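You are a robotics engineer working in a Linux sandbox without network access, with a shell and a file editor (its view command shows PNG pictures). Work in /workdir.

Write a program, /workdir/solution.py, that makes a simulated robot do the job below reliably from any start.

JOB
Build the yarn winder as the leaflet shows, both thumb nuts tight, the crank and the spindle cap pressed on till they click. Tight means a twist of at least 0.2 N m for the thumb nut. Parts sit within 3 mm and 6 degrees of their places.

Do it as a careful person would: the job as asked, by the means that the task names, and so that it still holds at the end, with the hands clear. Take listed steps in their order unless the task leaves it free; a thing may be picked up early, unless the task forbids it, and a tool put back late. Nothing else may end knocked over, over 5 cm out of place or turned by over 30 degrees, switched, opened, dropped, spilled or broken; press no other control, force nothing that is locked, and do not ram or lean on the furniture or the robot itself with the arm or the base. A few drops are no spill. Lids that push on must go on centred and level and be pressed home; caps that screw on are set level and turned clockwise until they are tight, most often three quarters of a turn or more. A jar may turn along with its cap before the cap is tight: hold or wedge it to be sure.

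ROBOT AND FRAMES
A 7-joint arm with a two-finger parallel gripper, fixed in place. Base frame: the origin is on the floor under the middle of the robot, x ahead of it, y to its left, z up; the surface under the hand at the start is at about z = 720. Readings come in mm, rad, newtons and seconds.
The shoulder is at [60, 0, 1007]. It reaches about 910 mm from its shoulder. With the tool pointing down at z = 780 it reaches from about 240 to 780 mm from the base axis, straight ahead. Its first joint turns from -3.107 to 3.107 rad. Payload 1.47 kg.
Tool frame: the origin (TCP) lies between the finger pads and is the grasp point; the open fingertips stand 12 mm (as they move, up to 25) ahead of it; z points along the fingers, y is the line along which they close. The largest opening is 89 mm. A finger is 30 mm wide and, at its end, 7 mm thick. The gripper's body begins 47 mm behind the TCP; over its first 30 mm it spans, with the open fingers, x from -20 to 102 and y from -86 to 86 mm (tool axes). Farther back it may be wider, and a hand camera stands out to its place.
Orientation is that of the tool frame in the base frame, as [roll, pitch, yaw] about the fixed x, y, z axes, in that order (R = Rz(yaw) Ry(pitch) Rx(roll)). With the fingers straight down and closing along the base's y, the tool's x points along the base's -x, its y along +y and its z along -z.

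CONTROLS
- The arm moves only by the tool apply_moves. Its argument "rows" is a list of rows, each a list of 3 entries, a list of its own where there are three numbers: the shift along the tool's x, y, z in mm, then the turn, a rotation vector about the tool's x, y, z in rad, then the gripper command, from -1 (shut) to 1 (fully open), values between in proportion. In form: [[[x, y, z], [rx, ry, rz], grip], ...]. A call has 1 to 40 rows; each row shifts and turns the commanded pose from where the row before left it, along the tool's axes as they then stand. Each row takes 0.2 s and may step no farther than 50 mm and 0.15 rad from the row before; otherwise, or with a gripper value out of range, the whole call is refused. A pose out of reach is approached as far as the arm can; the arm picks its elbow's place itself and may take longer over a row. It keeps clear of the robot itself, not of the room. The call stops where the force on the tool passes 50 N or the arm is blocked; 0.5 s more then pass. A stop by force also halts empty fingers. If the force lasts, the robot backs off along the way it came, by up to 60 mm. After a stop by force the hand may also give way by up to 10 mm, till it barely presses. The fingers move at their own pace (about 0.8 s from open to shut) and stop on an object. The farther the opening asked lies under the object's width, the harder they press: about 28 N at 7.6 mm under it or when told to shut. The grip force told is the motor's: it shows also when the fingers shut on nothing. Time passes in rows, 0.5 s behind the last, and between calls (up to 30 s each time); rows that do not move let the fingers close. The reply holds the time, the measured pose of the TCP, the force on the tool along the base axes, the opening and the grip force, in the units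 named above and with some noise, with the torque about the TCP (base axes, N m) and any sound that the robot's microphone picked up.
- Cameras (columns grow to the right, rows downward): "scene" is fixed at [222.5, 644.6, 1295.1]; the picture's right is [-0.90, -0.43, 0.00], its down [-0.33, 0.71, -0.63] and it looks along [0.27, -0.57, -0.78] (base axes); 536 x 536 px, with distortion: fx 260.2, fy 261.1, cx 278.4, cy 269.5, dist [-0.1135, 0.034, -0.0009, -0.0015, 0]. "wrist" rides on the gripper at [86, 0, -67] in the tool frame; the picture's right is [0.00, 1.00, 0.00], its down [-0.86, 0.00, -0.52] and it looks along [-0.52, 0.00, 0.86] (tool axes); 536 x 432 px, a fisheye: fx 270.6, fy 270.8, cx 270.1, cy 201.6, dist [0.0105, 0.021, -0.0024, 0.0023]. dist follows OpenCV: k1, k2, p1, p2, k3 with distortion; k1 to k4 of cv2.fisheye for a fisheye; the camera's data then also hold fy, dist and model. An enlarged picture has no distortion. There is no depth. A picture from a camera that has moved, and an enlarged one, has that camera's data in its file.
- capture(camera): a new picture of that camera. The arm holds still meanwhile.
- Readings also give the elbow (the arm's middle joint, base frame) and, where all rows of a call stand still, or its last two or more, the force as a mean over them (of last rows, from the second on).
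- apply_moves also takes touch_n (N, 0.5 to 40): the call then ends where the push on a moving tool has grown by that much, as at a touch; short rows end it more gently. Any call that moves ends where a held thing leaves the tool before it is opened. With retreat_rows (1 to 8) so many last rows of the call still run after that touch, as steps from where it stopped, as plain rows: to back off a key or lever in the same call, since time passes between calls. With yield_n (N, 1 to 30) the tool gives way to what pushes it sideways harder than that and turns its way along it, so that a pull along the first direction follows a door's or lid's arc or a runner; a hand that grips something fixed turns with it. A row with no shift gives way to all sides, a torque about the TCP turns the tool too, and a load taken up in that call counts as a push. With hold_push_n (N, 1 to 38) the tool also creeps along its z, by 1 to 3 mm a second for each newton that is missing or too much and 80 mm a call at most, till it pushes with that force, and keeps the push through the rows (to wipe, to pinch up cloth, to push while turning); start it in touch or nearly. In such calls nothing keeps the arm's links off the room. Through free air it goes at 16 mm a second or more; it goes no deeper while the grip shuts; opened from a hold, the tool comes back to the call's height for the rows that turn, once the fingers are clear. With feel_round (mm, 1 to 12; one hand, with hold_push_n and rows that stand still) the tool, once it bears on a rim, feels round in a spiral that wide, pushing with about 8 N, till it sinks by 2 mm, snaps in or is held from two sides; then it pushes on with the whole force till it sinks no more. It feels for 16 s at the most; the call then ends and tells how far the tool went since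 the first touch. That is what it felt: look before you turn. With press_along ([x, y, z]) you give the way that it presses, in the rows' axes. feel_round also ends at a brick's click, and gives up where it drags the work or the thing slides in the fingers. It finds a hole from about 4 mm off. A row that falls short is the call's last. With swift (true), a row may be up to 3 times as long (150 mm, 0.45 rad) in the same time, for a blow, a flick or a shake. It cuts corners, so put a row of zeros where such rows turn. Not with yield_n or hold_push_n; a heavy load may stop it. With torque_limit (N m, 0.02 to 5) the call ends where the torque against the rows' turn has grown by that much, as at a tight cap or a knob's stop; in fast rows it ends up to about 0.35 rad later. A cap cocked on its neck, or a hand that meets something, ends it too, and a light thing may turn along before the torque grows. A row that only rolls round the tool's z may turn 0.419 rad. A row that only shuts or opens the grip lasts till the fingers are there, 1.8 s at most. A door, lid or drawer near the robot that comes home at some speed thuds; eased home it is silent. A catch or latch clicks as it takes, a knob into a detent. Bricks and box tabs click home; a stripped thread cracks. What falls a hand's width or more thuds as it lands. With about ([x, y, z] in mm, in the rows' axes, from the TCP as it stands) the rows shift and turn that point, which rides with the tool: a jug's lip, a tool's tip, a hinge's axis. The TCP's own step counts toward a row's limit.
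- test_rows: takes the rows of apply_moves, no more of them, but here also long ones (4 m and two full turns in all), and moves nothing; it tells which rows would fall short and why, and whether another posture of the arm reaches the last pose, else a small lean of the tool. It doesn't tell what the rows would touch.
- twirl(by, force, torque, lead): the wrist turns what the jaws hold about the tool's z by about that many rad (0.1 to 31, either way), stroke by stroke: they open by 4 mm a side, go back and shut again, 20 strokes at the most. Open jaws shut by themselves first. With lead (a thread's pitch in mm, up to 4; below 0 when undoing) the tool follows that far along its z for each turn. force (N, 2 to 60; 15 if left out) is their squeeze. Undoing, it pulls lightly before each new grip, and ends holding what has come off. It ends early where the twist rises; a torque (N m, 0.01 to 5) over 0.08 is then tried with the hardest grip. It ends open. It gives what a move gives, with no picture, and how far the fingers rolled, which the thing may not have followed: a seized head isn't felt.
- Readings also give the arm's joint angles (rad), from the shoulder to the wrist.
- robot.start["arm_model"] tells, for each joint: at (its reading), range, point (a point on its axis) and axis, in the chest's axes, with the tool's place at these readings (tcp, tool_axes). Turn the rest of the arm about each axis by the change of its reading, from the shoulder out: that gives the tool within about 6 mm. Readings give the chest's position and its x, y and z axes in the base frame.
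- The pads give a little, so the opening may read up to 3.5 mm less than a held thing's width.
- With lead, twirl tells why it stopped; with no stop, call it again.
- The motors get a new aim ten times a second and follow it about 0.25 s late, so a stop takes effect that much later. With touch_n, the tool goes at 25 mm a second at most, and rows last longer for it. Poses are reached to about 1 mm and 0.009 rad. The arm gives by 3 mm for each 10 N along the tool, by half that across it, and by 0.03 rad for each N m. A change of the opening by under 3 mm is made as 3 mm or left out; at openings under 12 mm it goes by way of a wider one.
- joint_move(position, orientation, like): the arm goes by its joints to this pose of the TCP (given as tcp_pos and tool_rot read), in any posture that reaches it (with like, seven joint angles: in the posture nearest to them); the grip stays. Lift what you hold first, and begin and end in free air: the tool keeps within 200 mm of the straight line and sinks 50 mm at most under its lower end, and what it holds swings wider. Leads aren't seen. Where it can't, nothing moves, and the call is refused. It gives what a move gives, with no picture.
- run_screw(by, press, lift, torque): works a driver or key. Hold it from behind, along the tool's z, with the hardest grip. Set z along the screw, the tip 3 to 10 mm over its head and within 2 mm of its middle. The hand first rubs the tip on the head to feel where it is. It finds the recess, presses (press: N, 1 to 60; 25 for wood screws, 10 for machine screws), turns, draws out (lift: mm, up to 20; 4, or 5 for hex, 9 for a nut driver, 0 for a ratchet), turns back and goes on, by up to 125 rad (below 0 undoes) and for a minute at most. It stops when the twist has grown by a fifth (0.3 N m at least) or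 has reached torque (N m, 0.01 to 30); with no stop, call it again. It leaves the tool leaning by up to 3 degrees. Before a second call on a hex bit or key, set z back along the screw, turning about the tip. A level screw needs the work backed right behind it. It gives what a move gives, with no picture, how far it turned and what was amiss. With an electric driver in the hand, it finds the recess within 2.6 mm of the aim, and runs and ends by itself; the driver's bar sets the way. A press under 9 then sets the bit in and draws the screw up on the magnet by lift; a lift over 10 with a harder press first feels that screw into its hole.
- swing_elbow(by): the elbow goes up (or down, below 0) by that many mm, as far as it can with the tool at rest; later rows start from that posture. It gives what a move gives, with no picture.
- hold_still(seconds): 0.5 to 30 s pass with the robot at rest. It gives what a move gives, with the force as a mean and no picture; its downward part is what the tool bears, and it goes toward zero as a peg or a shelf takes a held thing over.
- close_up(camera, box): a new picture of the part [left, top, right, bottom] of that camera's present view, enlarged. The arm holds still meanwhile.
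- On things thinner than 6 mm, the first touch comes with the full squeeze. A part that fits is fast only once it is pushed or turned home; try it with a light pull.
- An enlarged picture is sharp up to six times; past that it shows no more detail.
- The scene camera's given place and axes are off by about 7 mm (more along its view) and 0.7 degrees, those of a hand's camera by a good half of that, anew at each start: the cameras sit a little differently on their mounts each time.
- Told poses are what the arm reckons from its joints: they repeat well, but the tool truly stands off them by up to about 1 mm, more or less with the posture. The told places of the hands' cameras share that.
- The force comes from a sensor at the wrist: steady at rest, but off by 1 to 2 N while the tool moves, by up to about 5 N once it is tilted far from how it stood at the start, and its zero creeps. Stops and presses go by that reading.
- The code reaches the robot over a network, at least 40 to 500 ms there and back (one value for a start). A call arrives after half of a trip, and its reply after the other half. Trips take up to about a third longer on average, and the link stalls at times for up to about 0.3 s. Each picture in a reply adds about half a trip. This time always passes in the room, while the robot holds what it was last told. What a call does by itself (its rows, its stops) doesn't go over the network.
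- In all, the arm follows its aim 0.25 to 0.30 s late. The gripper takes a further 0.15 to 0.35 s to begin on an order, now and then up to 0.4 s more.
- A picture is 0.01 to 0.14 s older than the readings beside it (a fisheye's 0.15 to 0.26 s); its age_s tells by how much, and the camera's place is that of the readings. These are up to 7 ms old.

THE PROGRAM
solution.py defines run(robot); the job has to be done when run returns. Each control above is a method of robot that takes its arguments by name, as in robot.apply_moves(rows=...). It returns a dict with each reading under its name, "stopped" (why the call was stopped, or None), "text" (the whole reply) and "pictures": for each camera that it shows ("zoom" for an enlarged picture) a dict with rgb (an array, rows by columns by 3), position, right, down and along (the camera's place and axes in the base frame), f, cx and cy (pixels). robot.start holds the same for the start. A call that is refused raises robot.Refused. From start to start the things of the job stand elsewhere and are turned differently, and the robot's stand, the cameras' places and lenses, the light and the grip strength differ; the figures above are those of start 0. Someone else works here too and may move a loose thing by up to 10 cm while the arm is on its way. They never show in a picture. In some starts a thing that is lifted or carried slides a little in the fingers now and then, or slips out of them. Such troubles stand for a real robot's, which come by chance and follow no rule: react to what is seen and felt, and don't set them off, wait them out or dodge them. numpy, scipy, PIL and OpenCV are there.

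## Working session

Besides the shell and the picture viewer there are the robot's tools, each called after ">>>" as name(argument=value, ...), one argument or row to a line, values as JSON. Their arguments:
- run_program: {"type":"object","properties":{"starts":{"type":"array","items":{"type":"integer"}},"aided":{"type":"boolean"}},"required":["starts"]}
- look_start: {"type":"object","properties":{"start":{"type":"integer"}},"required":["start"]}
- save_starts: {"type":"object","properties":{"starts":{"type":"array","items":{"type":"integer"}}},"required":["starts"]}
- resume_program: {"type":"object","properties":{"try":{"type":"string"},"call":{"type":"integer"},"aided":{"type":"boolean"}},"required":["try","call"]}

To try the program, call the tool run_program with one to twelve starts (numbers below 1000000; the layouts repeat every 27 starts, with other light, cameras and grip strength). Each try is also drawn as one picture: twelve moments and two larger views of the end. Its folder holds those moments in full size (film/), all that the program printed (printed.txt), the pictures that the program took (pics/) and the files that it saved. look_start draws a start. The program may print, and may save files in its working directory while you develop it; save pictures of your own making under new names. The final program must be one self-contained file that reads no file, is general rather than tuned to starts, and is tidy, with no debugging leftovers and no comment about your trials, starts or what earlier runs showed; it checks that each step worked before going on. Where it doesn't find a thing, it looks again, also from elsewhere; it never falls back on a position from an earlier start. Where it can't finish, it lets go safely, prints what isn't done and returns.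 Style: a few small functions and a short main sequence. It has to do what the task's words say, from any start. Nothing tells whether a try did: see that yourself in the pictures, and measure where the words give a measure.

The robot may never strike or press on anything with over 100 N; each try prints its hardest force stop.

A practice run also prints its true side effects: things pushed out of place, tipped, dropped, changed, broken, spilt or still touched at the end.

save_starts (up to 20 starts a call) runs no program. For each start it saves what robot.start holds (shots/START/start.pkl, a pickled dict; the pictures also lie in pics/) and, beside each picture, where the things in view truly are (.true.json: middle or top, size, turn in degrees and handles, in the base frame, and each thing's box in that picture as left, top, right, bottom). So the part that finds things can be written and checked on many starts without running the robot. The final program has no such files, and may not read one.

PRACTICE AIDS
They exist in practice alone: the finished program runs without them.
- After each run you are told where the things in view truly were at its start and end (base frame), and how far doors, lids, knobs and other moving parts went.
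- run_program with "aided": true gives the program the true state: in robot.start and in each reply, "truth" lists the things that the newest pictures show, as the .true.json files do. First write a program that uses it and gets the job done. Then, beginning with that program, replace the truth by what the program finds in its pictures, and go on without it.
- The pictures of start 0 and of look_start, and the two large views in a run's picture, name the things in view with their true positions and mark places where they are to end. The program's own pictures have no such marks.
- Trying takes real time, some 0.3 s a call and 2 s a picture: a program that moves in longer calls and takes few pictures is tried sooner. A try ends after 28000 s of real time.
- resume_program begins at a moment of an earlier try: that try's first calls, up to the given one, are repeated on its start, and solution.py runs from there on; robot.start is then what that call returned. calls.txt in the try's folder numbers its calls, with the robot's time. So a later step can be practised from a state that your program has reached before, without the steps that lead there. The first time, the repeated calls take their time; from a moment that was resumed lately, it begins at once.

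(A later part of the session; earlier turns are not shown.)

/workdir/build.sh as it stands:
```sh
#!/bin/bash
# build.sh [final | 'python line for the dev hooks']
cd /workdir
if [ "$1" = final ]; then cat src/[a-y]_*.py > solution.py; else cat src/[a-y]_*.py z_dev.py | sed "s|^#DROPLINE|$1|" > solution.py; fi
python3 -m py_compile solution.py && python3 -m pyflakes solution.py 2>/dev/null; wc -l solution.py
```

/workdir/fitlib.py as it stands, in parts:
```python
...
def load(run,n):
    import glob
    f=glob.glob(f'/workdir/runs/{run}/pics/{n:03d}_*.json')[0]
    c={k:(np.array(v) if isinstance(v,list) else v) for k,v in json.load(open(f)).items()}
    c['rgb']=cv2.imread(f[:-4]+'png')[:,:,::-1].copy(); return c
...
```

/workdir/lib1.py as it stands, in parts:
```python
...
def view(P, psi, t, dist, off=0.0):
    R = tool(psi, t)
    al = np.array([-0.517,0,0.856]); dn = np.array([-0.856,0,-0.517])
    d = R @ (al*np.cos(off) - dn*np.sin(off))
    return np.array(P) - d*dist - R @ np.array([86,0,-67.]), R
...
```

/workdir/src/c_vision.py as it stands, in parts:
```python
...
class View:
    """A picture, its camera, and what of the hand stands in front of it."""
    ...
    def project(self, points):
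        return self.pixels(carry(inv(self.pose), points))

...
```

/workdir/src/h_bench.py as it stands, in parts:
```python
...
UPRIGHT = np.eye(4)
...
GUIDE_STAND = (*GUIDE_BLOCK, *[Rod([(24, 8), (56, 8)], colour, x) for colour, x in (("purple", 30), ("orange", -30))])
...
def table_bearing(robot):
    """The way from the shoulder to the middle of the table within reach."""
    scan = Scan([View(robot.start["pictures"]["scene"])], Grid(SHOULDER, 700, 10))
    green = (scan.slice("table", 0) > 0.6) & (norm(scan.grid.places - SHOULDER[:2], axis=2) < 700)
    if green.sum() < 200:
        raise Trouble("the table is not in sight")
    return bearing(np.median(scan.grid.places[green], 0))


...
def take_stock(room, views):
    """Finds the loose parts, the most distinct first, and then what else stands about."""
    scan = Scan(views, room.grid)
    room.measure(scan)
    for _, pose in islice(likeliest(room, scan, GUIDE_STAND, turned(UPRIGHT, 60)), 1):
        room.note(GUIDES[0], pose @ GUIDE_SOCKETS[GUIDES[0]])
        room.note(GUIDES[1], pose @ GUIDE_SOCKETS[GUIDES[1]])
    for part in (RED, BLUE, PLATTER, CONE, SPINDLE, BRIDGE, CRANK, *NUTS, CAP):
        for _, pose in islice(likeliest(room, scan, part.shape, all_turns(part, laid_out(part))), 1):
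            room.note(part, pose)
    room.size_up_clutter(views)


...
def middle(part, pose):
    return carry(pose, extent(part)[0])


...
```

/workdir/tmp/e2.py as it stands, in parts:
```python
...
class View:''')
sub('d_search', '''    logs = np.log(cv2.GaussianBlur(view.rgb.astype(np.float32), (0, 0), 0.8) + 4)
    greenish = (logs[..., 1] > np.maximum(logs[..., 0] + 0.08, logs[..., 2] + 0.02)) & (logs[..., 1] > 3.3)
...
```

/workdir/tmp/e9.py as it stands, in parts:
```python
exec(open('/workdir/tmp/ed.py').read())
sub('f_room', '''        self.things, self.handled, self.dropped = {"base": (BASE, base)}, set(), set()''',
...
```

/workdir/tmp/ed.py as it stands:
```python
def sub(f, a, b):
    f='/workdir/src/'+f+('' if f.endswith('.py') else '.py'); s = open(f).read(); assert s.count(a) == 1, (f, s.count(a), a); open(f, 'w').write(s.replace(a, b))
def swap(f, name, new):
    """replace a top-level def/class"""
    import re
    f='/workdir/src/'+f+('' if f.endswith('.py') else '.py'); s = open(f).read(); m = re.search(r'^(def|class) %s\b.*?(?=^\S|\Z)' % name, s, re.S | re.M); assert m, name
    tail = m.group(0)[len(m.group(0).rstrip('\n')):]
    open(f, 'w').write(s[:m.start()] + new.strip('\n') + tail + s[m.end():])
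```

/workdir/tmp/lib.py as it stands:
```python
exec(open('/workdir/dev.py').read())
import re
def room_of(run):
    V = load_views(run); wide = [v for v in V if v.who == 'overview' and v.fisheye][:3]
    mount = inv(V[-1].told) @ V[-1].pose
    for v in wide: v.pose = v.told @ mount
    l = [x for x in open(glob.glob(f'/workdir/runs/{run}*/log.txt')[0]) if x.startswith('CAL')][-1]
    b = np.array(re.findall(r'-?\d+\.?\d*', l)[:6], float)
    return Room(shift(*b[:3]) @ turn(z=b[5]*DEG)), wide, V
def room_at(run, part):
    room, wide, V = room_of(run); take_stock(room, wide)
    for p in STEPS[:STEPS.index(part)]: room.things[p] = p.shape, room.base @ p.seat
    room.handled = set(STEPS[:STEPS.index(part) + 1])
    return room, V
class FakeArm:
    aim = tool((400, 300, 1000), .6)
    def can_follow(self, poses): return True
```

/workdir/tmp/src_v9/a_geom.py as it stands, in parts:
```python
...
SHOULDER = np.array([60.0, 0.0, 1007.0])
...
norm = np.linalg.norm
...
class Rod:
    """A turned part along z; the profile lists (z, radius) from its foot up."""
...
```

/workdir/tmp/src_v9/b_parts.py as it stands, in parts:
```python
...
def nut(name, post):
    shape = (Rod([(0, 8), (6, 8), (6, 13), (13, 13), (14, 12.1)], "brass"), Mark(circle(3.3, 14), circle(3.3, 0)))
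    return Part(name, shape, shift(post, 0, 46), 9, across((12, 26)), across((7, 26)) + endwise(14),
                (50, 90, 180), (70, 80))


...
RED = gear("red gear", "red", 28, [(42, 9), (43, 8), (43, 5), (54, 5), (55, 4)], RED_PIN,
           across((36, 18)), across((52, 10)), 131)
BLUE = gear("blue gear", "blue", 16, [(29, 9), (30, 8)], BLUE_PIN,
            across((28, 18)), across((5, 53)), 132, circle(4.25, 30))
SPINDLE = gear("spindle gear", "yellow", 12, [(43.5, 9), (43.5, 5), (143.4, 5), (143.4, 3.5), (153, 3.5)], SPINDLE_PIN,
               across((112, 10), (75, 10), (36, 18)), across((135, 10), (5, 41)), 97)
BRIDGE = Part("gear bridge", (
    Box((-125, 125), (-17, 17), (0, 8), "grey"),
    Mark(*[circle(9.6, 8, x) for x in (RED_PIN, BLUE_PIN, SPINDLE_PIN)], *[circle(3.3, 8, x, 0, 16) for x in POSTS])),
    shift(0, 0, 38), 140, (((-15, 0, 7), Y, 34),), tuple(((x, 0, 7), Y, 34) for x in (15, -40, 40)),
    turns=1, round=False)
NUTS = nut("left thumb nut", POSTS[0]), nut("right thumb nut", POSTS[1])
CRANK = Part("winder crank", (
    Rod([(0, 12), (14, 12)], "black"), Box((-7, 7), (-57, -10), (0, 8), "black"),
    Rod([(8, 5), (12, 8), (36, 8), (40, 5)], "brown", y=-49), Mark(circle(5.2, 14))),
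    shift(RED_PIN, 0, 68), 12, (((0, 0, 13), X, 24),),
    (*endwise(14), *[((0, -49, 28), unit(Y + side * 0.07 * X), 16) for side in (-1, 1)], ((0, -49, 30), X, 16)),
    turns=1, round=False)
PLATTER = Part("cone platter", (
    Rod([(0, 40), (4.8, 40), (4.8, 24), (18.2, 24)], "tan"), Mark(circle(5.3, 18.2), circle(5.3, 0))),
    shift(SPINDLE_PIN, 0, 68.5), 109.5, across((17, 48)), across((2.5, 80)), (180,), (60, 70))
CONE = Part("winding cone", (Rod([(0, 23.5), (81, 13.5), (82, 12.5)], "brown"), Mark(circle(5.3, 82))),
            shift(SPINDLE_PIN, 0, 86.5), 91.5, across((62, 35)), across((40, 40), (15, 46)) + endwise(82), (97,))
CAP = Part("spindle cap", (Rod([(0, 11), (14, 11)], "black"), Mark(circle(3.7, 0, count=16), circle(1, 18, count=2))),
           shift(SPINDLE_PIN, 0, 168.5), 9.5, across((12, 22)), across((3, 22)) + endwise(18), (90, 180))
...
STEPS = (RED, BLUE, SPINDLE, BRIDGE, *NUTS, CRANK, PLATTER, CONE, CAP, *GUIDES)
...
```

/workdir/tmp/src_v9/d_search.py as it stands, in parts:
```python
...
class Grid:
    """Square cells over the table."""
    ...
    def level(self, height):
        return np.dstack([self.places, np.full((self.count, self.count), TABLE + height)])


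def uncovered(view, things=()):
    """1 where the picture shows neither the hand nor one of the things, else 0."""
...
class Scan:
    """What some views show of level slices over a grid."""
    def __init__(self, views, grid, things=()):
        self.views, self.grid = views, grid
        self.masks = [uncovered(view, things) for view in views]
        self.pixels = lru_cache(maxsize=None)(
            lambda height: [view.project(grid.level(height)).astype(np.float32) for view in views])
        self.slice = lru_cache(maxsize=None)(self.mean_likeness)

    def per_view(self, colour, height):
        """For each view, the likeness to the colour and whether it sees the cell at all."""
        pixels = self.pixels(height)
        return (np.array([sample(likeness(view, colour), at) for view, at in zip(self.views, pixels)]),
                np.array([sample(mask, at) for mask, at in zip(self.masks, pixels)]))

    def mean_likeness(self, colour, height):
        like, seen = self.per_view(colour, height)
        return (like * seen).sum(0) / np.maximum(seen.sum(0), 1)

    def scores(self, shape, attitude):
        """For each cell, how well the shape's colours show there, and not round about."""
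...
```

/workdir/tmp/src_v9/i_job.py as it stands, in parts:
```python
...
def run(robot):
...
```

```bash
cd /workdir && python3 - <<'E'
exec(open('/workdir/tmp/ed.py').read())
sub('h_bench', '''    scan = Scan([View(robot.start["pictures"]["scene"])], Grid(SHOULDER, 700, 10))''', '''    scan = Scan([View(robot.start["pictures"][camera]) for camera in ("scene", "wrist")], Grid(SHOULDER, 700, 10))''')
E
cat > tmp/t63.py <<'E'
exec(open('/workdir/tmp/lib.py').read())
import os
from multiprocessing import Pool
def tr(start):
    T = {}
    for s in [s for s in list(range(40)) + list(range(200, 260)) if s % 27 == start % 27]:
        for f in glob.glob(f'/workdir/shots/{s}/pics/*.true.json'):
            got = {}
            for t in json.load(open(f))['things']: got.setdefault(t['name'], []).append(t)
            for k, v in got.items():
                if len(v) > len(T.get(k, [])): T[k] = v
    return T
_lk = likeliest
def one(run):
    try: room, wide, V = room_of(run)
    except Exception as e: return run + ' --'
    sc = {}
    def lk(room, scan, shape, *a):
        got = list(islice(_lk(room, scan, shape, *a), 3)); sc.setdefault(shape, []).append(got); return got
    globals()['likeliest'] = lk
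    take_stock(room, wide); T = tr(int(run.split('start')[1])); out = []
    for p in STEPS:
        ts = T.get('thumb nut' if p in NUTS else p.name, [])
        if p in room.things:
            e = min([norm(middle(p, room.things[p][1])[:2] - t['centre'][:2]) for t in ts], default=-1)
        else: e = 999
        g = sc.get(p.shape, sc[GUIDE_STAND])[0]
        out.append('%s%3.0f/%s' % ('*' if e > 25 else ' ', e, '-'.join('%02.0f' % (100 * s) for s, _ in g[:2]).ljust(5)))
    return run.ljust(13) + ''.join(out)
if __name__ == '__main__':
    runs = {int(r.split('start')[1]): r[5:] for r in sorted(glob.glob('runs/02[3-9]_*') + glob.glob('runs/03*'))}
    print(' ' * 13 + ''.join(p.name[:9].rjust(10) for p in STEPS))
    with Pool(2) as P:
        for l in P.imap(one, [runs[k] for k in sorted(runs)]): print(l)
E
python3 tmp/t63.py
```

```text
               red gear blue gear spindle g gear brid left thum right thu winder cr cone plat winding c spindle c tall yarn short yar
026_start4      3/93-57   1/79-40   1/65-49   1/92-65   2/96-94   4/94-67   4/82-45   2/95-46   5/66-29   1/73-45   2/59-32   1/59-32
029_start5      1/91-61   1/84-41   2/62-36   2/85-61   1/99-97   2/97-71   1/74-48   3/91-48   1/79-31   1/84-44   5/65-35   2/65-35
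029_start6      1/82-56  14/59-45   4/63-58   2/85-63   0/99-96   4/96-66   2/73-46   4/96-40   5/68-31   2/84-35   2/68-36   3/68-36
023_start7      2/77-46   9/61-45   3/68-35   1/88-70   1/99-71* 99/71-69   1/79-48   1/94-40   4/73-32   3/65-56   1/69-37   1/69-37
023_start8      3/79-58   0/80-37   2/53-37   1/86-64   1/98-71   4/71-70   3/81-49   1/95-47   2/76-29   1/83-32   4/67-34   2/67-34
023_start9      1/93-54   2/85-30   1/58-35   2/83-61   1/98-97   3/97-70   3/72-50   1/99-45   8/55-31   1/74-38   1/70-39   2/70-39
026_start10     2/85-49   1/64-31   1/65-38   3/85-63   2/97-91   3/91-67   0/78-50   1/99-47   1/73-31   1/79-40   0/68-35   1/68-35
029_start11     2/90-58   1/81-33   1/43-31   1/91-66   1/96-71*378/71-71   1/77-47   1/94-40   1/78-31   2/80-45   3/69-35   3/69-35
024_start12     3/90-59   2/77-39   1/67-34   2/93-68   2/99-98   1/98-71   2/75-47   2/86-39   2/70-33   2/74-54   2/73-39   1/73-39
024_start13     3/88-55   1/81-34   2/55-43   3/90-65   2/98-97   2/97-70   4/75-48   2/96-43   3/77-40   3/70-41   1/60-32   3/60-32
026_start14     2/92-54   2/72-35   3/69-48   2/89-65   1/98-98   2/98-70   2/73-49   3/96-43   5/74-33   1/79-46   5/59-32   4/59-32
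024_start15     3/84-53   9/61-49   1/55-35   2/84-62   2/97-96   2/96-65   3/67-44   1/93-44   2/74-35   1/58-37   2/65-33   1/65-33
024_start16     3/90-52   3/80-42   1/62-36   2/87-63   1/99-98   1/98-71   1/75-48   0/98-43   1/80-34   2/77-42   2/64-34   1/64-34
026_start17     1/77-40   1/79-38   1/70-39   1/86-65   0/97-93   2/93-72   2/81-47   2/96-44   4/69-31   1/69-42   3/59-31   2/59-31
025_start18     4/87-59   1/75-38   1/49-35   2/87-65   3/97-96   1/96-71   3/63-43   2/96-41   3/77-29   1/66-31   3/68-33   1/68-33
025_start19     1/83-53   4/71-39   4/81-55   2/90-64   2/99-97   2/97-69   3/69-47   5/96-44   5/54-34*512/53-47   0/62-35   5/62-35
029_start20     2/85-50   0/78-39   2/53-40   2/89-65   2/97-95   2/95-72   1/77-46   1/95-44   3/76-35   2/68-51   4/66-35   3/66-35
025_start21     3/79-50   2/65-31   1/64-37   3/93-68   2/98-97   4/97-67   4/62-40   5/82-41   2/73-25   3/56-44   1/67-34   1/67-34
025_start22     0/78-58   8/63-50*506/62-51   3/76-54   1/97-65*136/65-43   2/78-49   7/70-48   2/70-33   1/74-46   2/68-35   2/68-35
026_start23     2/86-64   3/65-40   1/64-38   1/85-63   2/98-71   4/71-69   3/76-48   1/92-47   3/67-32   2/82-51   3/77-39   2/77-39
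026_start24     4/85-58   1/86-31   2/61-45   1/74-52   3/98-97   2/97-68   0/75-48   3/98-44   3/68-30   2/78-40   1/72-42   1/72-42
026_start25     3/85-44   1/73-40   1/59-40   2/91-63   0/99-85   1/85-70   1/81-47   1/72-36   2/70-32   0/76-49   1/69-36   2/69-36
026_start26     3/87-48   1/74-39   2/52-35   3/88-63   1/99-98   1/98-70   0/74-46   3/94-45   5/49-29   1/69-40   2/74-36   1/74-36
Still running in the background as job /tmp/bash_jobs.1000/8f704acf545b (pid 9105).
```

```bash
tail -n +25 /tmp/bash_jobs.1000/8f704acf545b/stdout; cat /tmp/bash_jobs.1000/8f704acf545b/stderr; top -bn1 | head -12
```

```text
top - 22:38:43 up  7:37,  0 users,  load average: 0.00, 0.05, 0.49
Tasks: 85 total, 1 running, 84 sleep, 0 d-sleep, 0 stopped, 0 zombie
%Cpu(s):  0.0 us,  0.0 sy,  0.0 ni,100.0 id,  0.0 wa,  0.0 hi,  0.0 si,  0.0 st 
MiB Mem :   3984.7 total,    254.3 free,   3808.5 used,     92.1 buff/cache     
MiB Swap:      0.0 total,      0.0 free,      0.0 used.    176.3 avail Mem 

  PID USER      PR  NI    VIRT    RES    SHR S  %CPU  %MEM     TIME+ COMMAND
    1 root      10 -10   66480  14100   9900 S   0.0   0.3   2:03.66 process_a+
    2 root      20   0       0      0      0 S   0.0   0.0   0:00.00 kthreadd
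    3 root      20   0       0      0      0 S   0.0   0.0   0:00.00 pool_work+
    4 root       0 -20       0      0      0 I   0.0   0.0   0:00.00 kworker/R+
    5 root       0 -20       0      0      0 I   0.0   0.0   0:00.00 kworker/R+
```

```bash
kill -- -$(cat /tmp/bash_jobs.1000/8f704acf545b/pid); cd /workdir && python3 - <<'E'
exec(open('/workdir/tmp/ed.py').read())
sub('d_search', '''        self.views, self.grid = views, grid
        self.masks = [uncovered(view, things) for view in views]
        self.pixels = lru_cache(maxsize=None)(
            lambda height: [view.project(grid.level(height)).astype(np.float32) for view in views])
        self.slice = lru_cache(maxsize=None)(self.mean_likeness)
''', '''        self.views, self.grid, self.slices = views, grid, {}
        self.masks = [uncovered(view, things) for view in views]
        self.pixels = lru_cache(maxsize=None)(
            lambda height: [view.project(grid.level(height)).astype(np.float32) for view in views])
''')
sub('d_search', '''    def mean_likeness(self, colour, height):
        like, seen = self.per_view(colour, height)
        return (like * seen).sum(0) / np.maximum(seen.sum(0), 1)
''', '''    def slice(self, colour, height):
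        """The mean likeness over the views that see a cell."""
        if (colour, height) not in self.slices:
            like, seen = self.per_view(colour, height)
            self.slices[colour, height] = (like * seen).sum(0) / np.maximum(seen.sum(0), 1)
        return self.slices[colour, height]
''')
E
sed -i 's/^        for l in P.imap(one, \[runs\[k\] for k in sorted(runs)\]): print(l)/        for l in P.imap(one, [runs[k] for k in sorted(runs) if len(sys.argv) < 2 or k >= int(sys.argv[1])]): print(l, flush=True)/; s/with Pool(2) as P/with Pool(2, maxtasksperchild=1) as P/' tmp/t63.py; timeout 500 python3 tmp/t63.py 27
```

```text
               red gear blue gear spindle g gear brid left thum right thu winder cr cone plat winding c spindle c tall yarn short yar
027_start27     3/83-62   2/72-40   1/70-41   1/84-63   2/98-97   2/97-67   3/80-49   2/99-43   1/77-34   2/74-44   2/56-31   2/56-31
027_start28     2/84-55   2/62-42   1/68-52   2/90-66   1/98-97   1/97-65   3/70-44   1/89-45   3/76-26   1/79-31   1/69-34   2/69-34
027_start30     1/87-59   1/82-42   2/72-39   1/90-66   1/98-98   2/98-71   1/72-49   1/67-36   3/69-35   1/82-50   4/70-38   4/70-38
027_start45     2/88-60   0/73-38   1/51-37   1/87-64   1/98-97   3/97-70   3/64-44   3/95-39   2/76-27   1/67-39   3/68-33   2/68-33
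027_start46     7/81-59   5/69-40   4/87-54   1/88-60   1/97-97   2/97-69   3/64-44   2/93-50   4/55-30   2/63-51   4/62-35   2/62-35
027_start47     3/90-51   2/70-41   1/53-40   2/87-63   1/97-96   2/96-72   2/80-47   3/93-48   0/76-31   1/73-53   5/66-34   2/66-34
029_start48     4/78-48   6/63-50   1/63-39   3/91-67   2/99-98   2/98-72   4/72-46   2/93-46   3/73-29   3/71-38   1/69-37   0/69-37
029_start49     2/90-54   3/72-41*505/55-52   2/91-65   2/73-72*135/72-49   3/75-50   6/71-46   1/70-32   1/78-48   2/71-37   2/71-37
030_start100    2/81-57   1/80-36   2/88-50   4/90-64   1/98-98   3/98-70   2/73-50   2/97-47   5/55-34   1/58-38   3/62-35   2/62-35
030_start101 --
030_start102    1/81-46   5/64-44   2/65-39   2/89-65   2/97-96   3/96-70   1/67-46   5/93-48   2/79-32   3/78-34   2/68-35   3/68-35
030_start103    0/90-55   2/73-39*507/58-51   1/92-65   2/82-71*137/71-54   1/74-49   7/71-48   4/70-30   2/76-48   2/72-37   2/72-37
030_start104    3/93-61   5/65-49   1/69-37   0/85-64   1/98-73   2/73-71   2/79-48   2/93-43   2/65-32   1/84-50   2/75-39   1/75-39
030_start105    2/90-55   2/81-38   2/60-36   2/92-65   2/99-98   2/98-71   1/73-47   2/98-45   2/68-31   1/79-50   1/76-41   1/76-41
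030_start106    2/77-39   1/71-38   2/62-40   2/91-64   2/98-87   2/87-71   0/81-48   1/74-36   2/65-32   1/75-42   2/69-36   2/69-36
030_start107    4/79-40   2/70-40   4/53-37   2/84-60   2/98-98   2/98-69   1/71-46   2/93-50   8/46-29   1/78-49   1/70-35   1/70-35
030_start108    3/85-53   2/70-42   1/62-38   5/86-66   2/98-96   2/96-72   3/67-41   0/96-45   2/72-28   2/78-35   3/64-34   1/64-34
```

```bash
cd /workdir && cat > tmp/t64.py <<'E'
exec(open('/workdir/tmp/t63.py').read().split('_lk =')[0])
def one(run):
    try: room, wide, V = room_of(run)
    except Exception as e: return run + ' --'
    scan = Scan(wide, room.grid); T = tr(int(run.split('start')[1]))
    sn, ss = scan.scores(NUTS[0].shape, UPRIGHT), scan.scores(SPINDLE.shape, UPRIGHT)
    shaft = (Rod([(70, 5), (143, 5)], "yellow"),)
    # the least likeness over views, along the shaft
    m = np.mean([np.where(seen > .5, like, 1).min(0) * (seen.sum(0) > .5) for like, seen in (scan.per_view("yellow", h) for h in (28, 44, 60, 76, 92, 108))], 0)
    at = lambda S, t, r: S[norm(room.grid.places - t['centre'][:2], axis=2) < r].max()
    sp = T['spindle gear'][0]
    return '%s nut@spindle %.2f  sp@spindle %.2f  min %.2f | ' % (run.ljust(13), at(sn, sp, 30), at(ss, sp, 10), at(m, sp, 10)) + '  '.join('nut %.2f sp %.2f min %.2f' % (at(sn, t, 10), at(ss, t, 15), at(m, t, 15)) for t in T['thumb nut'])
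if __name__ == '__main__':
    runs = {int(r.split('start')[1]): r[5:] for r in sorted(glob.glob('runs/02[3-9]_*') + glob.glob('runs/03*'))}
    with Pool(2, maxtasksperchild=4) as P:
        for l in P.imap(one, [runs[k] for k in sorted(runs)]): print(l, flush=True)
E
timeout 550 python3 tmp/t64.py
```

```text
026_start4    nut@spindle 0.50  sp@spindle 0.65  min 1.00 | nut 0.94 sp 0.49 min 0.01  nut 0.96 sp 0.37 min 0.06
029_start5    nut@spindle 0.53  sp@spindle 0.62  min 1.00 | nut 0.97 sp 0.36 min 0.27  nut 0.99 sp 0.31 min 0.07
029_start6    nut@spindle 0.48  sp@spindle 0.64  min 1.00 | nut 0.96 sp 0.58 min 0.17  nut 0.99 sp 0.46 min 0.29
023_start7    nut@spindle 0.55  sp@spindle 0.68  min 1.00 | nut 0.75 sp 0.03 min 0.00  nut 0.99 sp 0.35 min 0.04
023_start8    nut@spindle 0.49  sp@spindle 0.64  min 1.00 | nut 0.98 sp 0.37 min 0.04  nut 0.71 sp 0.31 min 0.48
023_start9    nut@spindle 0.50  sp@spindle 0.60  min 1.00 | nut 0.98 sp 0.33 min 0.25  nut 0.97 sp 0.35 min 0.02
026_start10   nut@spindle 0.51  sp@spindle 0.65  min 1.00 | nut 0.91 sp 0.30 min 0.00  nut 0.97 sp 0.38 min 0.08
029_start11   nut@spindle 0.53  sp@spindle 0.57  min 0.98 | nut 0.71 sp 0.25 min 0.00  nut 0.96 sp 0.31 min 0.17
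024_start12   nut@spindle 0.52  sp@spindle 0.67  min 1.00 | nut 0.99 sp 0.34 min 0.07  nut 0.98 sp 0.34 min 0.24
024_start13   nut@spindle 0.45  sp@spindle 0.56  min 1.00 | nut 0.97 sp 0.43 min 0.33  nut 0.98 sp 0.40 min 0.06
026_start14   nut@spindle 0.51  sp@spindle 0.69  min 1.00 | nut 0.98 sp 0.38 min 0.07  nut 0.98 sp 0.48 min 0.26
024_start15   nut@spindle 0.50  sp@spindle 0.66  min 1.00 | nut 0.96 sp 0.35 min 0.22  nut 0.97 sp 0.35 min 0.46
024_start16   nut@spindle 0.51  sp@spindle 0.65  min 1.00 | nut 0.98 sp 0.36 min 0.03  nut 0.99 sp 0.32 min 0.18
026_start17   nut@spindle 0.54  sp@spindle 0.70  min 1.00 | nut 0.93 sp 0.30 min 0.00  nut 0.97 sp 0.39 min 0.59
025_start18   nut@spindle 0.50  sp@spindle 0.63  min 1.00 | nut 0.96 sp 0.35 min 0.05  nut 0.97 sp 0.35 min 0.07
025_start19   nut@spindle 0.46  sp@spindle 0.81  min 1.00 | nut 0.97 sp 0.32 min 0.16  nut 0.99 sp 0.35 min 0.18
029_start20   nut@spindle 0.53  sp@spindle 0.57  min 1.00 | nut 0.97 sp 0.38 min 0.10  nut 0.95 sp 0.40 min 0.17
025_start21   nut@spindle 0.47  sp@spindle 0.64  min 1.00 | nut 0.98 sp 0.32 min 0.14  nut 0.97 sp 0.37 min 0.07
025_start22   nut@spindle 0.46  sp@spindle 0.56  min 1.00 | nut 0.95 sp 0.62 min 0.35  nut 0.97 sp 0.28 min 0.15
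026_start23   nut@spindle 0.49  sp@spindle 0.64  min 1.00 | nut 0.98 sp 0.38 min 0.07  nut 0.71 sp 0.27 min 0.00
026_start24   nut@spindle 0.46  sp@spindle 0.68  min 1.00 | nut 0.97 sp 0.36 min 0.03  nut 0.98 sp 0.45 min 0.29
026_start25   nut@spindle 0.47  sp@spindle 0.59  min 1.00 | nut 0.99 sp 0.40 min 0.59  nut 0.85 sp 0.29 min 0.00
026_start26   nut@spindle 0.53  sp@spindle 0.57  min 1.00 | nut 0.98 sp 0.35 min 0.03  nut 0.99 sp 0.35 min 0.30
027_start27   nut@spindle 0.45  sp@spindle 0.70  min 1.00 | nut 0.97 sp 0.38 min 0.16  nut 0.98 sp 0.43 min 0.08
027_start28   nut@spindle 0.46  sp@spindle 0.68  min 1.00 | nut 0.98 sp 0.38 min 0.30  nut 0.97 sp 0.52 min 0.20
027_start30   nut@spindle 0.46  sp@spindle 0.72  min 0.98 | nut 0.98 sp 0.39 min 0.61  nut 0.98 sp 0.32 min 0.16
027_start45   nut@spindle 0.50  sp@spindle 0.65  min 1.00 | nut 0.98 sp 0.37 min 0.07  nut 0.97 sp 0.37 min 0.06
027_start46   nut@spindle 0.56  sp@spindle 0.87  min 1.00 | nut 0.97 sp 0.35 min 0.33  nut 0.97 sp 0.44 min 0.26
027_start47   nut@spindle 0.50  sp@spindle 0.57  min 1.00 | nut 0.96 sp 0.37 min 0.05  nut 0.97 sp 0.40 min 0.17
029_start48   nut@spindle 0.53  sp@spindle 0.63  min 1.00 | nut 0.98 sp 0.32 min 0.16  nut 0.99 sp 0.39 min 0.08
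029_start49   nut@spindle 0.53  sp@spindle 0.56  min 1.00 | nut 0.96 sp 0.55 min 0.31  nut 0.73 sp 0.19 min 0.03
030_start100  nut@spindle 0.60  sp@spindle 0.88  min 1.00 | nut 0.98 sp 0.33 min 0.26  nut 0.98 sp 0.42 min 0.22
030_start101 --
030_start102  nut@spindle 0.48  sp@spindle 0.65  min 1.00 | nut 0.96 sp 0.31 min 0.16  nut 0.97 sp 0.39 min 0.10
030_start103  nut@spindle 0.51  sp@spindle 0.56  min 1.00 | nut 0.96 sp 0.58 min 0.32  nut 0.82 sp 0.19 min 0.09
030_start104  nut@spindle 0.49  sp@spindle 0.69  min 1.00 | nut 0.98 sp 0.37 min 0.07  nut 0.73 sp 0.24 min 0.00
030_start105  nut@spindle 0.47  sp@spindle 0.67  min 1.00 | nut 0.98 sp 0.32 min 0.08  nut 0.99 sp 0.36 min 0.22
030_start106  nut@spindle 0.51  sp@spindle 0.62  min 1.00 | nut 0.98 sp 0.40 min 0.60  nut 0.87 sp 0.27 min 0.00
030_start107  nut@spindle 0.49  sp@spindle 0.57  min 1.00 | nut 0.98 sp 0.35 min 0.06  nut 0.98 sp 0.37 min 0.30
030_start108  nut@spindle 0.51  sp@spindle 0.62  min 1.00 | nut 0.96 sp 0.30 min 0.00  nut 0.98 sp 0.38 min 0.02
```

```bash
cd /workdir && python3 - <<'E'
exec(open('/workdir/tmp/ed.py').read())
sub('h_bench', '(RED, BLUE, PLATTER, CONE, SPINDLE, BRIDGE, CRANK, *NUTS, CAP)', '(RED, BLUE, PLATTER, CONE, BRIDGE, CRANK, *NUTS, SPINDLE, CAP)')
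E
timeout 570 python3 tmp/t63.py | grep '\*\|--'
```

```text
023_start7      2/77-46   9/61-45   3/68-26   1/88-70   1/99-71* 99/71-69   1/79-48   1/94-40   4/73-32   3/65-56   1/69-37   1/69-37
029_start11     2/90-58   1/81-33   1/43-25   1/91-66   1/96-71*378/71-71   1/77-47   1/94-40   1/78-31   2/80-45   3/69-35   3/69-35
025_start19     1/83-53   4/71-39   4/81-55   2/90-64   2/99-97   2/97-69   3/69-47   5/96-44   5/54-34*512/53-47   0/62-35   5/62-35
030_start101 --
```

```bash
cd /workdir && ./build.sh
```

```text
1978 solution.py
```

>>> run_program(
  starts=[101,103,107,108,204,229,230,243,249,220],
)

```text
start 101: the program ran to its end; ended at 2982 s after 1068 calls; force stops 0; side effects: none; picture: runs/034_start101/film.png
truly, at the start (base frame, mm): red gear middle [233.0, 418.0, 747.0], turned 49.0 degrees; blue gear middle [407.0, 528.0, 735.0], turned 58.0 degrees; spindle gear middle [813.0, 116.0, 796.0], turned 127.0 degrees; gear bridge middle [415.0, 167.0, 734.0], turned -43.0 degrees; cone platter middle [580.0, 113.0, 729.0], turned -45.0 degrees; winding cone middle [714.0, 99.0, 761.0], turned -176.0 degrees; tall yarn guide middle [650.0, 6.0, 794.0], turned 18.0 degrees; short yarn guide middle [593.0, -13.0, 772.0], turned 18.0 degrees; thumb nut middle [675.0, 337.0, 727.0], turned -150.0 degrees; thumb nut middle [751.0, 218.0, 727.0], turned -122.0 degrees; winder crank middle [538.0, 190.0, 730.0], turned 0.0 degrees; spindle cap middle [791.0, 40.0, 729.0], turned -9.0 degrees; guide block middle [622.0, -3.0, 732.0], turned -72.0 degrees; bridge rest middle [415.0, 167.0, 725.0], turned -43.0 degrees
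truly, at the end (base frame, mm): red gear middle [513.0, 357.0, 772.0], turned 32.0 degrees; blue gear middle [560.0, 310.0, 760.0], turned 45.0 degrees; spindle gear middle [590.0, 280.0, 821.0], turned 138.0 degrees; gear bridge middle [548.0, 322.0, 762.0], turned -45.0 degrees; cone platter middle [590.0, 280.0, 797.0], turned 106.0 degrees; winding cone middle [590.0, 280.0, 847.0], turned -161.0 degrees; tall yarn guide middle [650.0, 5.0, 794.0], turned 21.0 degrees; short yarn guide middle [593.0, -13.0, 772.0], turned 18.0 degrees; thumb nut middle [626.0, 244.0, 773.0], turned -84.0 degrees; thumb nut middle [470.0, 400.0, 773.0], turned -116.0 degrees; winder crank middle [496.0, 341.0, 808.0], turned -45.0 degrees; spindle cap middle [590.0, 280.0, 898.0], turned -113.0 degrees; leaflet middle [749.0, 457.0, 853.0], turned -43.0 degrees; guide block middle [622.0, -3.0, 732.0], turned -72.0 degrees; bridge rest middle [415.0, 167.0, 725.0], turned -43.0 degrees
tall yarn guide: it slipped from the fingers
tall yarn guide: it is nowhere to be seen
tall yarn guide: it is nowhere to be seen
tall yarn guide: there is no way to grasp it
tall yarn guide: it is nowhere to be seen
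tall yarn guide: it is nowhere to be seen
Stopped: the tall yarn guide could not be fitted. Not done: tall yarn guide, short yarn guide.

start 103: the program ran to its end; ended at 1441 s after 803 calls; force stops 0; side effects: none; picture: runs/034_start103/film.png
truly, at the start (base frame, mm): red gear middle [179.0, 470.0, 747.0], turned 131.0 degrees; blue gear middle [442.0, 636.0, 735.0], turned 59.0 degrees; spindle gear middle [800.0, 362.0, 796.0], turned -146.0 degrees; gear bridge middle [314.0, 328.0, 734.0], turned -49.0 degrees; cone platter middle [520.0, 284.0, 729.0], turned -139.0 degrees; winding cone middle [548.0, 543.0, 761.0], turned -125.0 degrees; tall yarn guide middle [565.0, 197.0, 794.0], turned 72.0 degrees; short yarn guide middle [546.0, 140.0, 772.0], turned 72.0 degrees; thumb nut middle [348.0, 582.0, 727.0], turned -132.0 degrees; thumb nut middle [230.0, 618.0, 727.0], turned -123.0 degrees; winder crank middle [650.0, 285.0, 730.0], turned 150.0 degrees; spindle cap middle [668.0, 188.0, 729.0], turned 86.0 degrees; blue braiding bobbin middle [70.0, 608.0, 738.0], turned -45.0 degrees; green braiding bobbin middle [132.0, 653.0, 738.0], turned -45.0 degrees; red braiding bobbin middle [17.0, 661.0, 738.0], turned -45.0 degrees; bridge rest middle [314.0, 328.0, 725.0], turned -49.0 degrees
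truly, at the end (base frame, mm): red gear middle [442.0, 499.0, 772.0], turned 134.0 degrees; blue gear middle [489.0, 452.0, 760.0], turned 45.0 degrees; spindle gear middle [519.0, 421.0, 821.0], turned 162.0 degrees; gear bridge middle [478.0, 464.0, 762.0], turned -45.0 degrees; cone platter middle [519.0, 422.0, 797.0], turned 16.0 degrees; winding cone middle [519.0, 422.0, 847.0], turned -122.0 degrees; tall yarn guide middle [610.0, 373.0, 792.0], turned 134.0 degrees; short yarn guide middle [568.0, 331.0, 770.0], turned 135.0 degrees; thumb nut middle [399.0, 541.0, 773.0], turned 145.0 degrees; thumb nut middle [555.0, 386.0, 773.0], turned -117.0 degrees; winder crank middle [426.0, 483.0, 808.0], turned -45.0 degrees; spindle cap middle [519.0, 421.0, 898.0], turned 117.0 degrees; guide block middle [555.0, 168.0, 732.0], turned -18.0 degrees; leaflet middle [680.0, 632.0, 853.0], turned -50.0 degrees; bridge rest middle [314.0, 328.0, 725.0], turned -49.0 degrees
blue gear: it has moved
The yarn winder is built.

start 107: the program ran to its end; ended at 1848 s after 923 calls; force stops 0; side effects: none; picture: runs/034_start107/film.png
truly, at the start (base frame, mm): red gear middle [313.0, 587.0, 747.0], turned -79.0 degrees; blue gear middle [426.0, 636.0, 735.0], turned -116.0 degrees; spindle gear middle [860.0, 326.0, 796.0], turned -109.0 degrees; gear bridge middle [403.0, 342.0, 734.0], turned -42.0 degrees; cone platter middle [555.0, 216.0, 729.0], turned -37.0 degrees; winding cone middle [649.0, 54.0, 761.0], turned 172.0 degrees; tall yarn guide middle [673.0, 205.0, 794.0], turned 51.0 degrees; short yarn guide middle [634.0, 159.0, 772.0], turned 51.0 degrees; thumb nut middle [528.0, 310.0, 727.0], turned -154.0 degrees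; thumb nut middle [316.0, 343.0, 727.0], turned 124.0 degrees; winder crank middle [453.0, 429.0, 730.0], turned 176.0 degrees; spindle cap middle [396.0, 483.0, 729.0], turned -13.0 degrees; bridge rest middle [403.0, 342.0, 725.0], turned -42.0 degrees
truly, at the end (base frame, mm): red gear middle [513.0, 499.0, 772.0], turned -97.0 degrees; blue gear middle [560.0, 452.0, 760.0], turned -135.0 degrees; gear bridge middle [548.0, 463.0, 762.0], turned -45.0 degrees; cone platter middle [589.0, 422.0, 797.0], turned 119.0 degrees; winding cone middle [590.0, 422.0, 847.0], turned 112.0 degrees; tall yarn guide middle [681.0, 373.0, 792.0], turned 135.0 degrees; short yarn guide middle [639.0, 330.0, 770.0], turned 135.0 degrees; thumb nut middle [626.0, 386.0, 773.0], turned -109.0 degrees; thumb nut middle [470.0, 541.0, 773.0], turned 104.0 degrees; winder crank middle [497.0, 482.0, 808.0], turned -44.0 degrees; spindle cap middle [590.0, 421.0, 898.0], turned -29.0 degrees; bridge rest middle [403.0, 342.0, 725.0], turned -42.0 degrees; leaflet middle [771.0, 615.0, 853.0], turned -48.0 degrees; yellow braiding bobbin middle [309.0, 759.0, 738.0], turned -45.0 degrees; red braiding bobbin middle [247.0, 714.0, 738.0], turned -45.0 degrees; green braiding bobbin middle [203.0, 653.0, 738.0], turned -45.0 degrees
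gear bridge: it slipped from the fingers
cone platter: it has moved
The yarn winder is built.

start 108: the program ran to its end; ended at 1372 s after 769 calls; force stops 0; side effects: none; picture: runs/034_start108/film.png
truly, at the start (base frame, mm): red gear middle [400.0, 322.0, 747.0], turned -25.0 degrees; blue gear middle [290.0, 551.0, 735.0], turned -170.0 degrees; spindle gear middle [664.0, 314.0, 796.0], turned 104.0 degrees; gear bridge middle [222.0, 347.0, 734.0], turned -51.0 degrees; cone platter middle [467.0, 171.0, 729.0], turned -134.0 degrees; winding cone middle [585.0, 429.0, 761.0], turned -2.0 degrees; tall yarn guide middle [614.0, 106.0, 794.0], turned 13.0 degrees; short yarn guide middle [556.0, 92.0, 772.0], turned 13.0 degrees; thumb nut middle [253.0, 495.0, 727.0], turned 48.0 degrees; thumb nut middle [503.0, 490.0, 727.0], turned 111.0 degrees; winder crank middle [364.0, 592.0, 730.0], turned -57.0 degrees; spindle cap middle [691.0, 183.0, 729.0], turned -101.0 degrees; guide block middle [585.0, 99.0, 732.0], turned -77.0 degrees
truly, at the end (base frame, mm): red gear middle [406.0, 463.0, 772.0], turned 7.0 degrees; blue gear middle [454.0, 416.0, 760.0], turned -179.0 degrees; spindle gear middle [484.0, 386.0, 821.0], turned 136.0 degrees; gear bridge middle [442.0, 428.0, 762.0], turned -45.0 degrees; cone platter middle [484.0, 386.0, 797.0], turned -104.0 degrees; winding cone middle [483.0, 386.0, 847.0], turned 28.0 degrees; tall yarn guide middle [575.0, 338.0, 792.0], turned -46.0 degrees; short yarn guide middle [532.0, 295.0, 770.0], turned 134.0 degrees; thumb nut middle [520.0, 350.0, 773.0], turned 63.0 degrees; thumb nut middle [364.0, 506.0, 773.0], turned 100.0 degrees; winder crank middle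 [390.0, 447.0, 808.0], turned -46.0 degrees; spindle cap middle [484.0, 386.0, 898.0], turned -70.0 degrees; guide block middle [584.0, 99.0, 732.0], turned -77.0 degrees
The yarn winder is built.

start 204: the program ran to its end; ended at 1545 s after 852 calls; force stops 0; side effects: none; picture: runs/034_start204/film.png
truly, at the start (base frame, mm): red gear middle [314.0, 315.0, 747.0], turned 38.0 degrees; blue gear middle [547.0, 470.0, 735.0], turned 54.0 degrees; spindle gear middle [611.0, -12.0, 796.0], turned -118.0 degrees; gear bridge middle [505.0, 207.0, 734.0], turned -47.0 degrees; cone platter middle [809.0, 208.0, 729.0], turned 77.0 degrees; winding cone middle [650.0, 376.0, 761.0], turned 37.0 degrees; tall yarn guide middle [725.0, 78.0, 794.0], turned 36.0 degrees; short yarn guide middle [677.0, 42.0, 772.0], turned 36.0 degrees; thumb nut middle [516.0, 89.0, 727.0], turned 161.0 degrees; thumb nut middle [240.0, 430.0, 727.0], turned 122.0 degrees; winder crank middle [664.0, 220.0, 730.0], turned -145.0 degrees; spindle cap middle [713.0, 346.0, 729.0], turned -6.0 degrees; blue braiding bobbin middle [106.0, 502.0, 738.0], turned -45.0 degrees; green braiding bobbin middle [167.0, 547.0, 738.0], turned -45.0 degrees; red braiding bobbin middle [212.0, 608.0, 738.0], turned -45.0 degrees; red braiding bobbin middle [53.0, 555.0, 738.0], turned -45.0 degrees
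truly, at the end (base frame, mm): red gear middle [477.0, 393.0, 772.0], turned 71.0 degrees; blue gear middle [524.0, 346.0, 760.0], turned 0.0 degrees; spindle gear middle [554.0, 315.0, 821.0], turned -75.0 degrees; gear bridge middle [513.0, 358.0, 762.0], turned -45.0 degrees; cone platter middle [554.0, 316.0, 797.0], turned 77.0 degrees; winding cone middle [554.0, 316.0, 847.0], turned 37.0 degrees; tall yarn guide middle [646.0, 267.0, 792.0], turned -45.0 degrees; short yarn guide middle [603.0, 225.0, 770.0], turned -44.0 degrees; thumb nut middle [435.0, 435.0, 773.0], turned 159.0 degrees; thumb nut middle [590.0, 280.0, 773.0], turned 141.0 degrees; winder crank middle [461.0, 377.0, 808.0], turned -46.0 degrees; spindle cap middle [554.0, 315.0, 898.0], turned -48.0 degrees; guide block middle [701.0, 60.0, 732.0], turned -54.0 degrees; bridge rest middle [505.0, 207.0, 725.0], turned -47.0 degrees
The yarn winder is built.

start 229: the program ran to its end; ended at 1594 s after 880 calls; force stops 0; side effects: none; picture: runs/034_start229/film.png
truly, at the start (base frame, mm): red gear middle [365.0, 326.0, 747.0], turned 44.0 degrees; blue gear middle [494.0, 429.0, 735.0], turned 87.0 degrees; spindle gear middle [854.0, 140.0, 796.0], turned -129.0 degrees; gear bridge middle [446.0, 110.0, 734.0], turned -49.0 degrees; cone platter middle [632.0, 53.0, 729.0], turned -51.0 degrees; winding cone middle [801.0, 224.0, 761.0], turned -176.0 degrees; tall yarn guide middle [670.0, -46.0, 794.0], turned 45.0 degrees; short yarn guide middle [627.0, -89.0, 772.0], turned 45.0 degrees; thumb nut middle [618.0, 447.0, 727.0], turned 45.0 degrees; thumb nut middle [641.0, 367.0, 727.0], turned 110.0 degrees; winder crank middle [479.0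, 255.0, 730.0], turned 110.0 degrees; spindle cap middle [805.0, 63.0, 729.0], turned 4.0 degrees; green braiding bobbin middle [238.0, 476.0, 738.0], turned -45.0 degrees; red braiding bobbin middle [283.0, 538.0, 738.0], turned -45.0 degrees; blue braiding bobbin middle [177.0, 431.0, 738.0], turned -45.0 degrees; bridge rest middle [446.0, 110.0, 725.0], turned -49.0 degrees
truly, at the end (base frame, mm): red gear middle [548.0, 322.0, 772.0], turned 43.0 degrees; blue gear middle [595.0, 275.0, 760.0], turned -89.0 degrees; spindle gear middle [625.0, 245.0, 821.0], turned -75.0 degrees; gear bridge middle [584.0, 286.0, 762.0], turned -45.0 degrees; cone platter middle [625.0, 245.0, 797.0], turned 102.0 degrees; winding cone middle [625.0, 244.0, 847.0], turned -161.0 degrees; tall yarn guide middle [717.0, 196.0, 792.0], turned 136.0 degrees; short yarn guide middle [674.0, 153.0, 770.0], turned 136.0 degrees; thumb nut middle [505.0, 364.0, 773.0], turned 167.0 degrees; thumb nut middle [661.0, 209.0, 773.0], turned 148.0 degrees; winder crank middle [531.0, 306.0, 808.0], turned -46.0 degrees; spindle cap middle [625.0, 245.0, 898.0], turned 108.0 degrees; leaflet middle [800.0, 460.0, 853.0], turned -44.0 degrees; bridge rest middle [446.0, 110.0, 725.0], turned -49.0 degrees
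spindle cap: it has moved
The yarn winder is built.

start 230: the program ran to its end; ended at 1578 s after 789 calls; force stops 0; side effects: none; picture: runs/034_start230/film.png
truly, at the start (base frame, mm): red gear middle [287.0, 367.0, 747.0], turned -55.0 degrees; blue gear middle [376.0, 524.0, 735.0], turned 37.0 degrees; spindle gear middle [796.0, 119.0, 796.0], turned 66.0 degrees; gear bridge middle [434.0, 217.0, 734.0], turned -43.0 degrees; cone platter middle [582.0, 96.0, 729.0], turned 39.0 degrees; winding cone middle [883.0, 202.0, 761.0], turned -111.0 degrees; tall yarn guide middle [716.0, -30.0, 794.0], turned 64.0 degrees; short yarn guide middle [690.0, -84.0, 772.0], turned 64.0 degrees; thumb nut middle [656.0, 352.0, 727.0], turned -71.0 degrees; thumb nut middle [437.0, 450.0, 727.0], turned -91.0 degrees; winder crank middle [493.0, 258.0, 730.0], turned -72.0 degrees; spindle cap middle [612.0, -43.0, 729.0], turned -112.0 degrees; bridge rest middle [434.0, 217.0, 725.0], turned -43.0 degrees
truly, at the end (base frame, mm): red gear middle [548.0, 322.0, 772.0], turned -46.0 degrees; blue gear middle [595.0, 275.0, 760.0], turned 22.0 degrees; spindle gear middle [625.0, 245.0, 821.0], turned 79.0 degrees; gear bridge middle [584.0, 286.0, 762.0], turned -45.0 degrees; cone platter middle [625.0, 245.0, 797.0], turned 40.0 degrees; winding cone middle [625.0, 244.0, 847.0], turned -21.0 degrees; tall yarn guide middle [716.0, 196.0, 792.0], turned 132.0 degrees; short yarn guide middle [674.0, 153.0, 770.0], turned 133.0 degrees; thumb nut middle [505.0, 364.0, 773.0], turned 72.0 degrees; thumb nut middle [661.0, 209.0, 773.0], turned -58.0 degrees; winder crank middle [531.0, 306.0, 808.0], turned -45.0 degrees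; spindle cap middle [625.0, 245.0, 898.0], turned -111.0 degrees; guide block middle [703.0, -57.0, 732.0], turned -26.0 degrees; bridge rest middle [434.0, 218.0, 725.0], turned -43.0 degrees
left thumb nut: it has moved
The yarn winder is built.

start 243: the program ran to its end; ended at 1577 s after 793 calls; force stops 0; side effects: none; picture: runs/034_start243/film.png
truly, at the start (base frame, mm): red gear middle [400.0, 322.0, 747.0], turned -25.0 degrees; blue gear middle [290.0, 551.0, 735.0], turned -170.0 degrees; spindle gear middle [664.0, 314.0, 796.0], turned 104.0 degrees; gear bridge middle [222.0, 347.0, 734.0], turned -51.0 degrees; cone platter middle [467.0, 171.0, 729.0], turned -134.0 degrees; winding cone middle [585.0, 429.0, 761.0], turned -2.0 degrees; tall yarn guide middle [614.0, 106.0, 794.0], turned 13.0 degrees; short yarn guide middle [556.0, 92.0, 772.0], turned 13.0 degrees; thumb nut middle [253.0, 495.0, 727.0], turned 48.0 degrees; thumb nut middle [503.0, 490.0, 727.0], turned 111.0 degrees; winder crank middle [364.0, 592.0, 730.0], turned -57.0 degrees; spindle cap middle [691.0, 183.0, 729.0], turned -101.0 degrees; bridge rest middle [222.0, 347.0, 725.0], turned -51.0 degrees; blue braiding bobbin middle [35.0, 573.0, 738.0], turned -45.0 degrees
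truly, at the end (base frame, mm): red gear middle [407.0, 463.0, 772.0], turned -19.0 degrees; blue gear middle [454.0, 416.0, 760.0], turned -135.0 degrees; spindle gear middle [483.0, 386.0, 821.0], turned 136.0 degrees; gear bridge middle [442.0, 428.0, 762.0], turned -45.0 degrees; cone platter middle [483.0, 386.0, 797.0], turned -104.0 degrees; winding cone middle [484.0, 386.0, 847.0], turned -2.0 degrees; tall yarn guide middle [575.0, 338.0, 792.0], turned -46.0 degrees; short yarn guide middle [533.0, 295.0, 770.0], turned -44.0 degrees; thumb nut middle [364.0, 506.0, 773.0], turned 10.0 degrees; thumb nut middle [520.0, 350.0, 773.0], turned 161.0 degrees; winder crank middle [390.0, 447.0, 808.0], turned -45.0 degrees; spindle cap middle [483.0, 386.0, 898.0], turned -70.0 degrees; guide block middle [584.0, 99.0, 732.0], turned -77.0 degrees
The yarn winder is built.

start 249: the program ran to its end; ended at 1589 s after 861 calls; force stops 0; side effects: none; picture: runs/034_start249/film.png
truly, at the start (base frame, mm): red gear middle [474.0, 242.0, 747.0], turned 111.0 degrees; blue gear middle [652.0, 350.0, 735.0], turned -100.0 degrees; spindle gear middle [685.0, 97.0, 796.0], turned 108.0 degrees; gear bridge middle [347.0, 212.0, 734.0], turned -42.0 degrees; cone platter middle [744.0, 239.0, 729.0], turned 134.0 degrees; winding cone middle [791.0, 153.0, 761.0], turned 172.0 degrees; tall yarn guide middle [595.0, 59.0, 794.0], turned 44.0 degrees; short yarn guide middle [552.0, 18.0, 772.0], turned 44.0 degrees; thumb nut middle [614.0, 133.0, 727.0], turned 13.0 degrees; thumb nut middle [376.0, 553.0, 727.0], turned -130.0 degrees; winder crank middle [519.0, 107.0, 730.0], turned 144.0 degrees; spindle cap middle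 [570.0, 174.0, 729.0], turned 11.0 degrees; bridge rest middle [347.0, 212.0, 725.0], turned -42.0 degrees; guide block middle [574.0, 39.0, 732.0], turned -46.0 degrees
truly, at the end (base frame, mm): red gear middle [477.0, 393.0, 772.0], turned 122.0 degrees; blue gear middle [524.0, 346.0, 760.0], turned 0.0 degrees; spindle gear middle [554.0, 315.0, 821.0], turned 135.0 degrees; gear bridge middle [513.0, 358.0, 762.0], turned -45.0 degrees; cone platter middle [555.0, 315.0, 797.0], turned -91.0 degrees; winding cone middle [555.0, 316.0, 847.0], turned -173.0 degrees; tall yarn guide middle [646.0, 267.0, 792.0], turned 134.0 degrees; short yarn guide middle [603.0, 225.0, 770.0], turned 135.0 degrees; thumb nut middle [435.0, 435.0, 773.0], turned -15.0 degrees; thumb nut middle [590.0, 280.0, 773.0], turned -110.0 degrees; winder crank middle [462.0, 376.0, 808.0], turned -43.0 degrees; spindle cap middle [554.0, 315.0, 898.0], turned -6.0 degrees; guide block middle [573.0, 39.0, 732.0], turned -46.0 degrees; bridge rest middle [347.0, 212.0, 725.0], turned -42.0 degrees
The yarn winder is built.

start 220: the program ran to its end; ended at 1537 s after 803 calls; force stops 0; side effects: none; picture: runs/034_start220/film.png
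truly, at the start (base frame, mm): red gear middle [272.0, 409.0, 747.0], turned -39.0 degrees; blue gear middle [285.0, 549.0, 735.0], turned -130.0 degrees; spindle gear middle [662.0, 172.0, 796.0], turned -110.0 degrees; gear bridge middle [403.0, 171.0, 734.0], turned -50.0 degrees; cone platter middle [559.0, 150.0, 729.0], turned 47.0 degrees; winding cone middle [846.0, 214.0, 761.0], turned 51.0 degrees; tall yarn guide middle [646.0, 40.0, 794.0], turned 65.0 degrees; short yarn guide middle [620.0, -14.0, 772.0], turned 65.0 degrees; thumb nut middle [380.0, 470.0, 727.0], turned -26.0 degrees; thumb nut middle [667.0, 324.0, 727.0], turned 26.0 degrees; winder crank middle [720.0, 229.0, 730.0], turned 98.0 degrees; spindle cap middle [376.0, 365.0, 729.0], turned -137.0 degrees; blue braiding bobbin middle [106.0, 502.0, 738.0], turned -45.0 degrees; green braiding bobbin middle [167.0, 547.0, 738.0], turned -45.0 degrees; red braiding bobbin middle [53.0, 555.0, 738.0], turned -45.0 degrees; red braiding bobbin middle [212.0, 608.0, 738.0], turned -45.0 degrees
truly, at the end (base frame, mm): red gear middle [477.0, 393.0, 772.0], turned -19.0 degrees; blue gear middle [524.0, 345.0, 760.0], turned -158.0 degrees; spindle gear middle [554.0, 315.0, 821.0], turned -74.0 degrees; gear bridge middle [513.0, 357.0, 762.0], turned -45.0 degrees; cone platter middle [554.0, 316.0, 797.0], turned -73.0 degrees; winding cone middle [554.0, 315.0, 847.0], turned 22.0 degrees; tall yarn guide middle [645.0, 267.0, 792.0], turned 135.0 degrees; short yarn guide middle [603.0, 224.0, 770.0], turned -46.0 degrees; thumb nut middle [590.0, 280.0, 773.0], turned -85.0 degrees; thumb nut middle [435.0, 435.0, 773.0], turned 122.0 degrees; winder crank middle [461.0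, 376.0, 808.0], turned -44.0 degrees; spindle cap middle [554.0, 315.0, 898.0], turned -137.0 degrees; guide block middle [632.0, 13.0, 732.0], turned -26.0 degrees; bridge rest middle [403.0, 172.0, 725.0], turned -50.0 degrees; leaflet middle [696.0, 512.0, 853.0], turned -49.0 degrees
The yarn winder is built.
```

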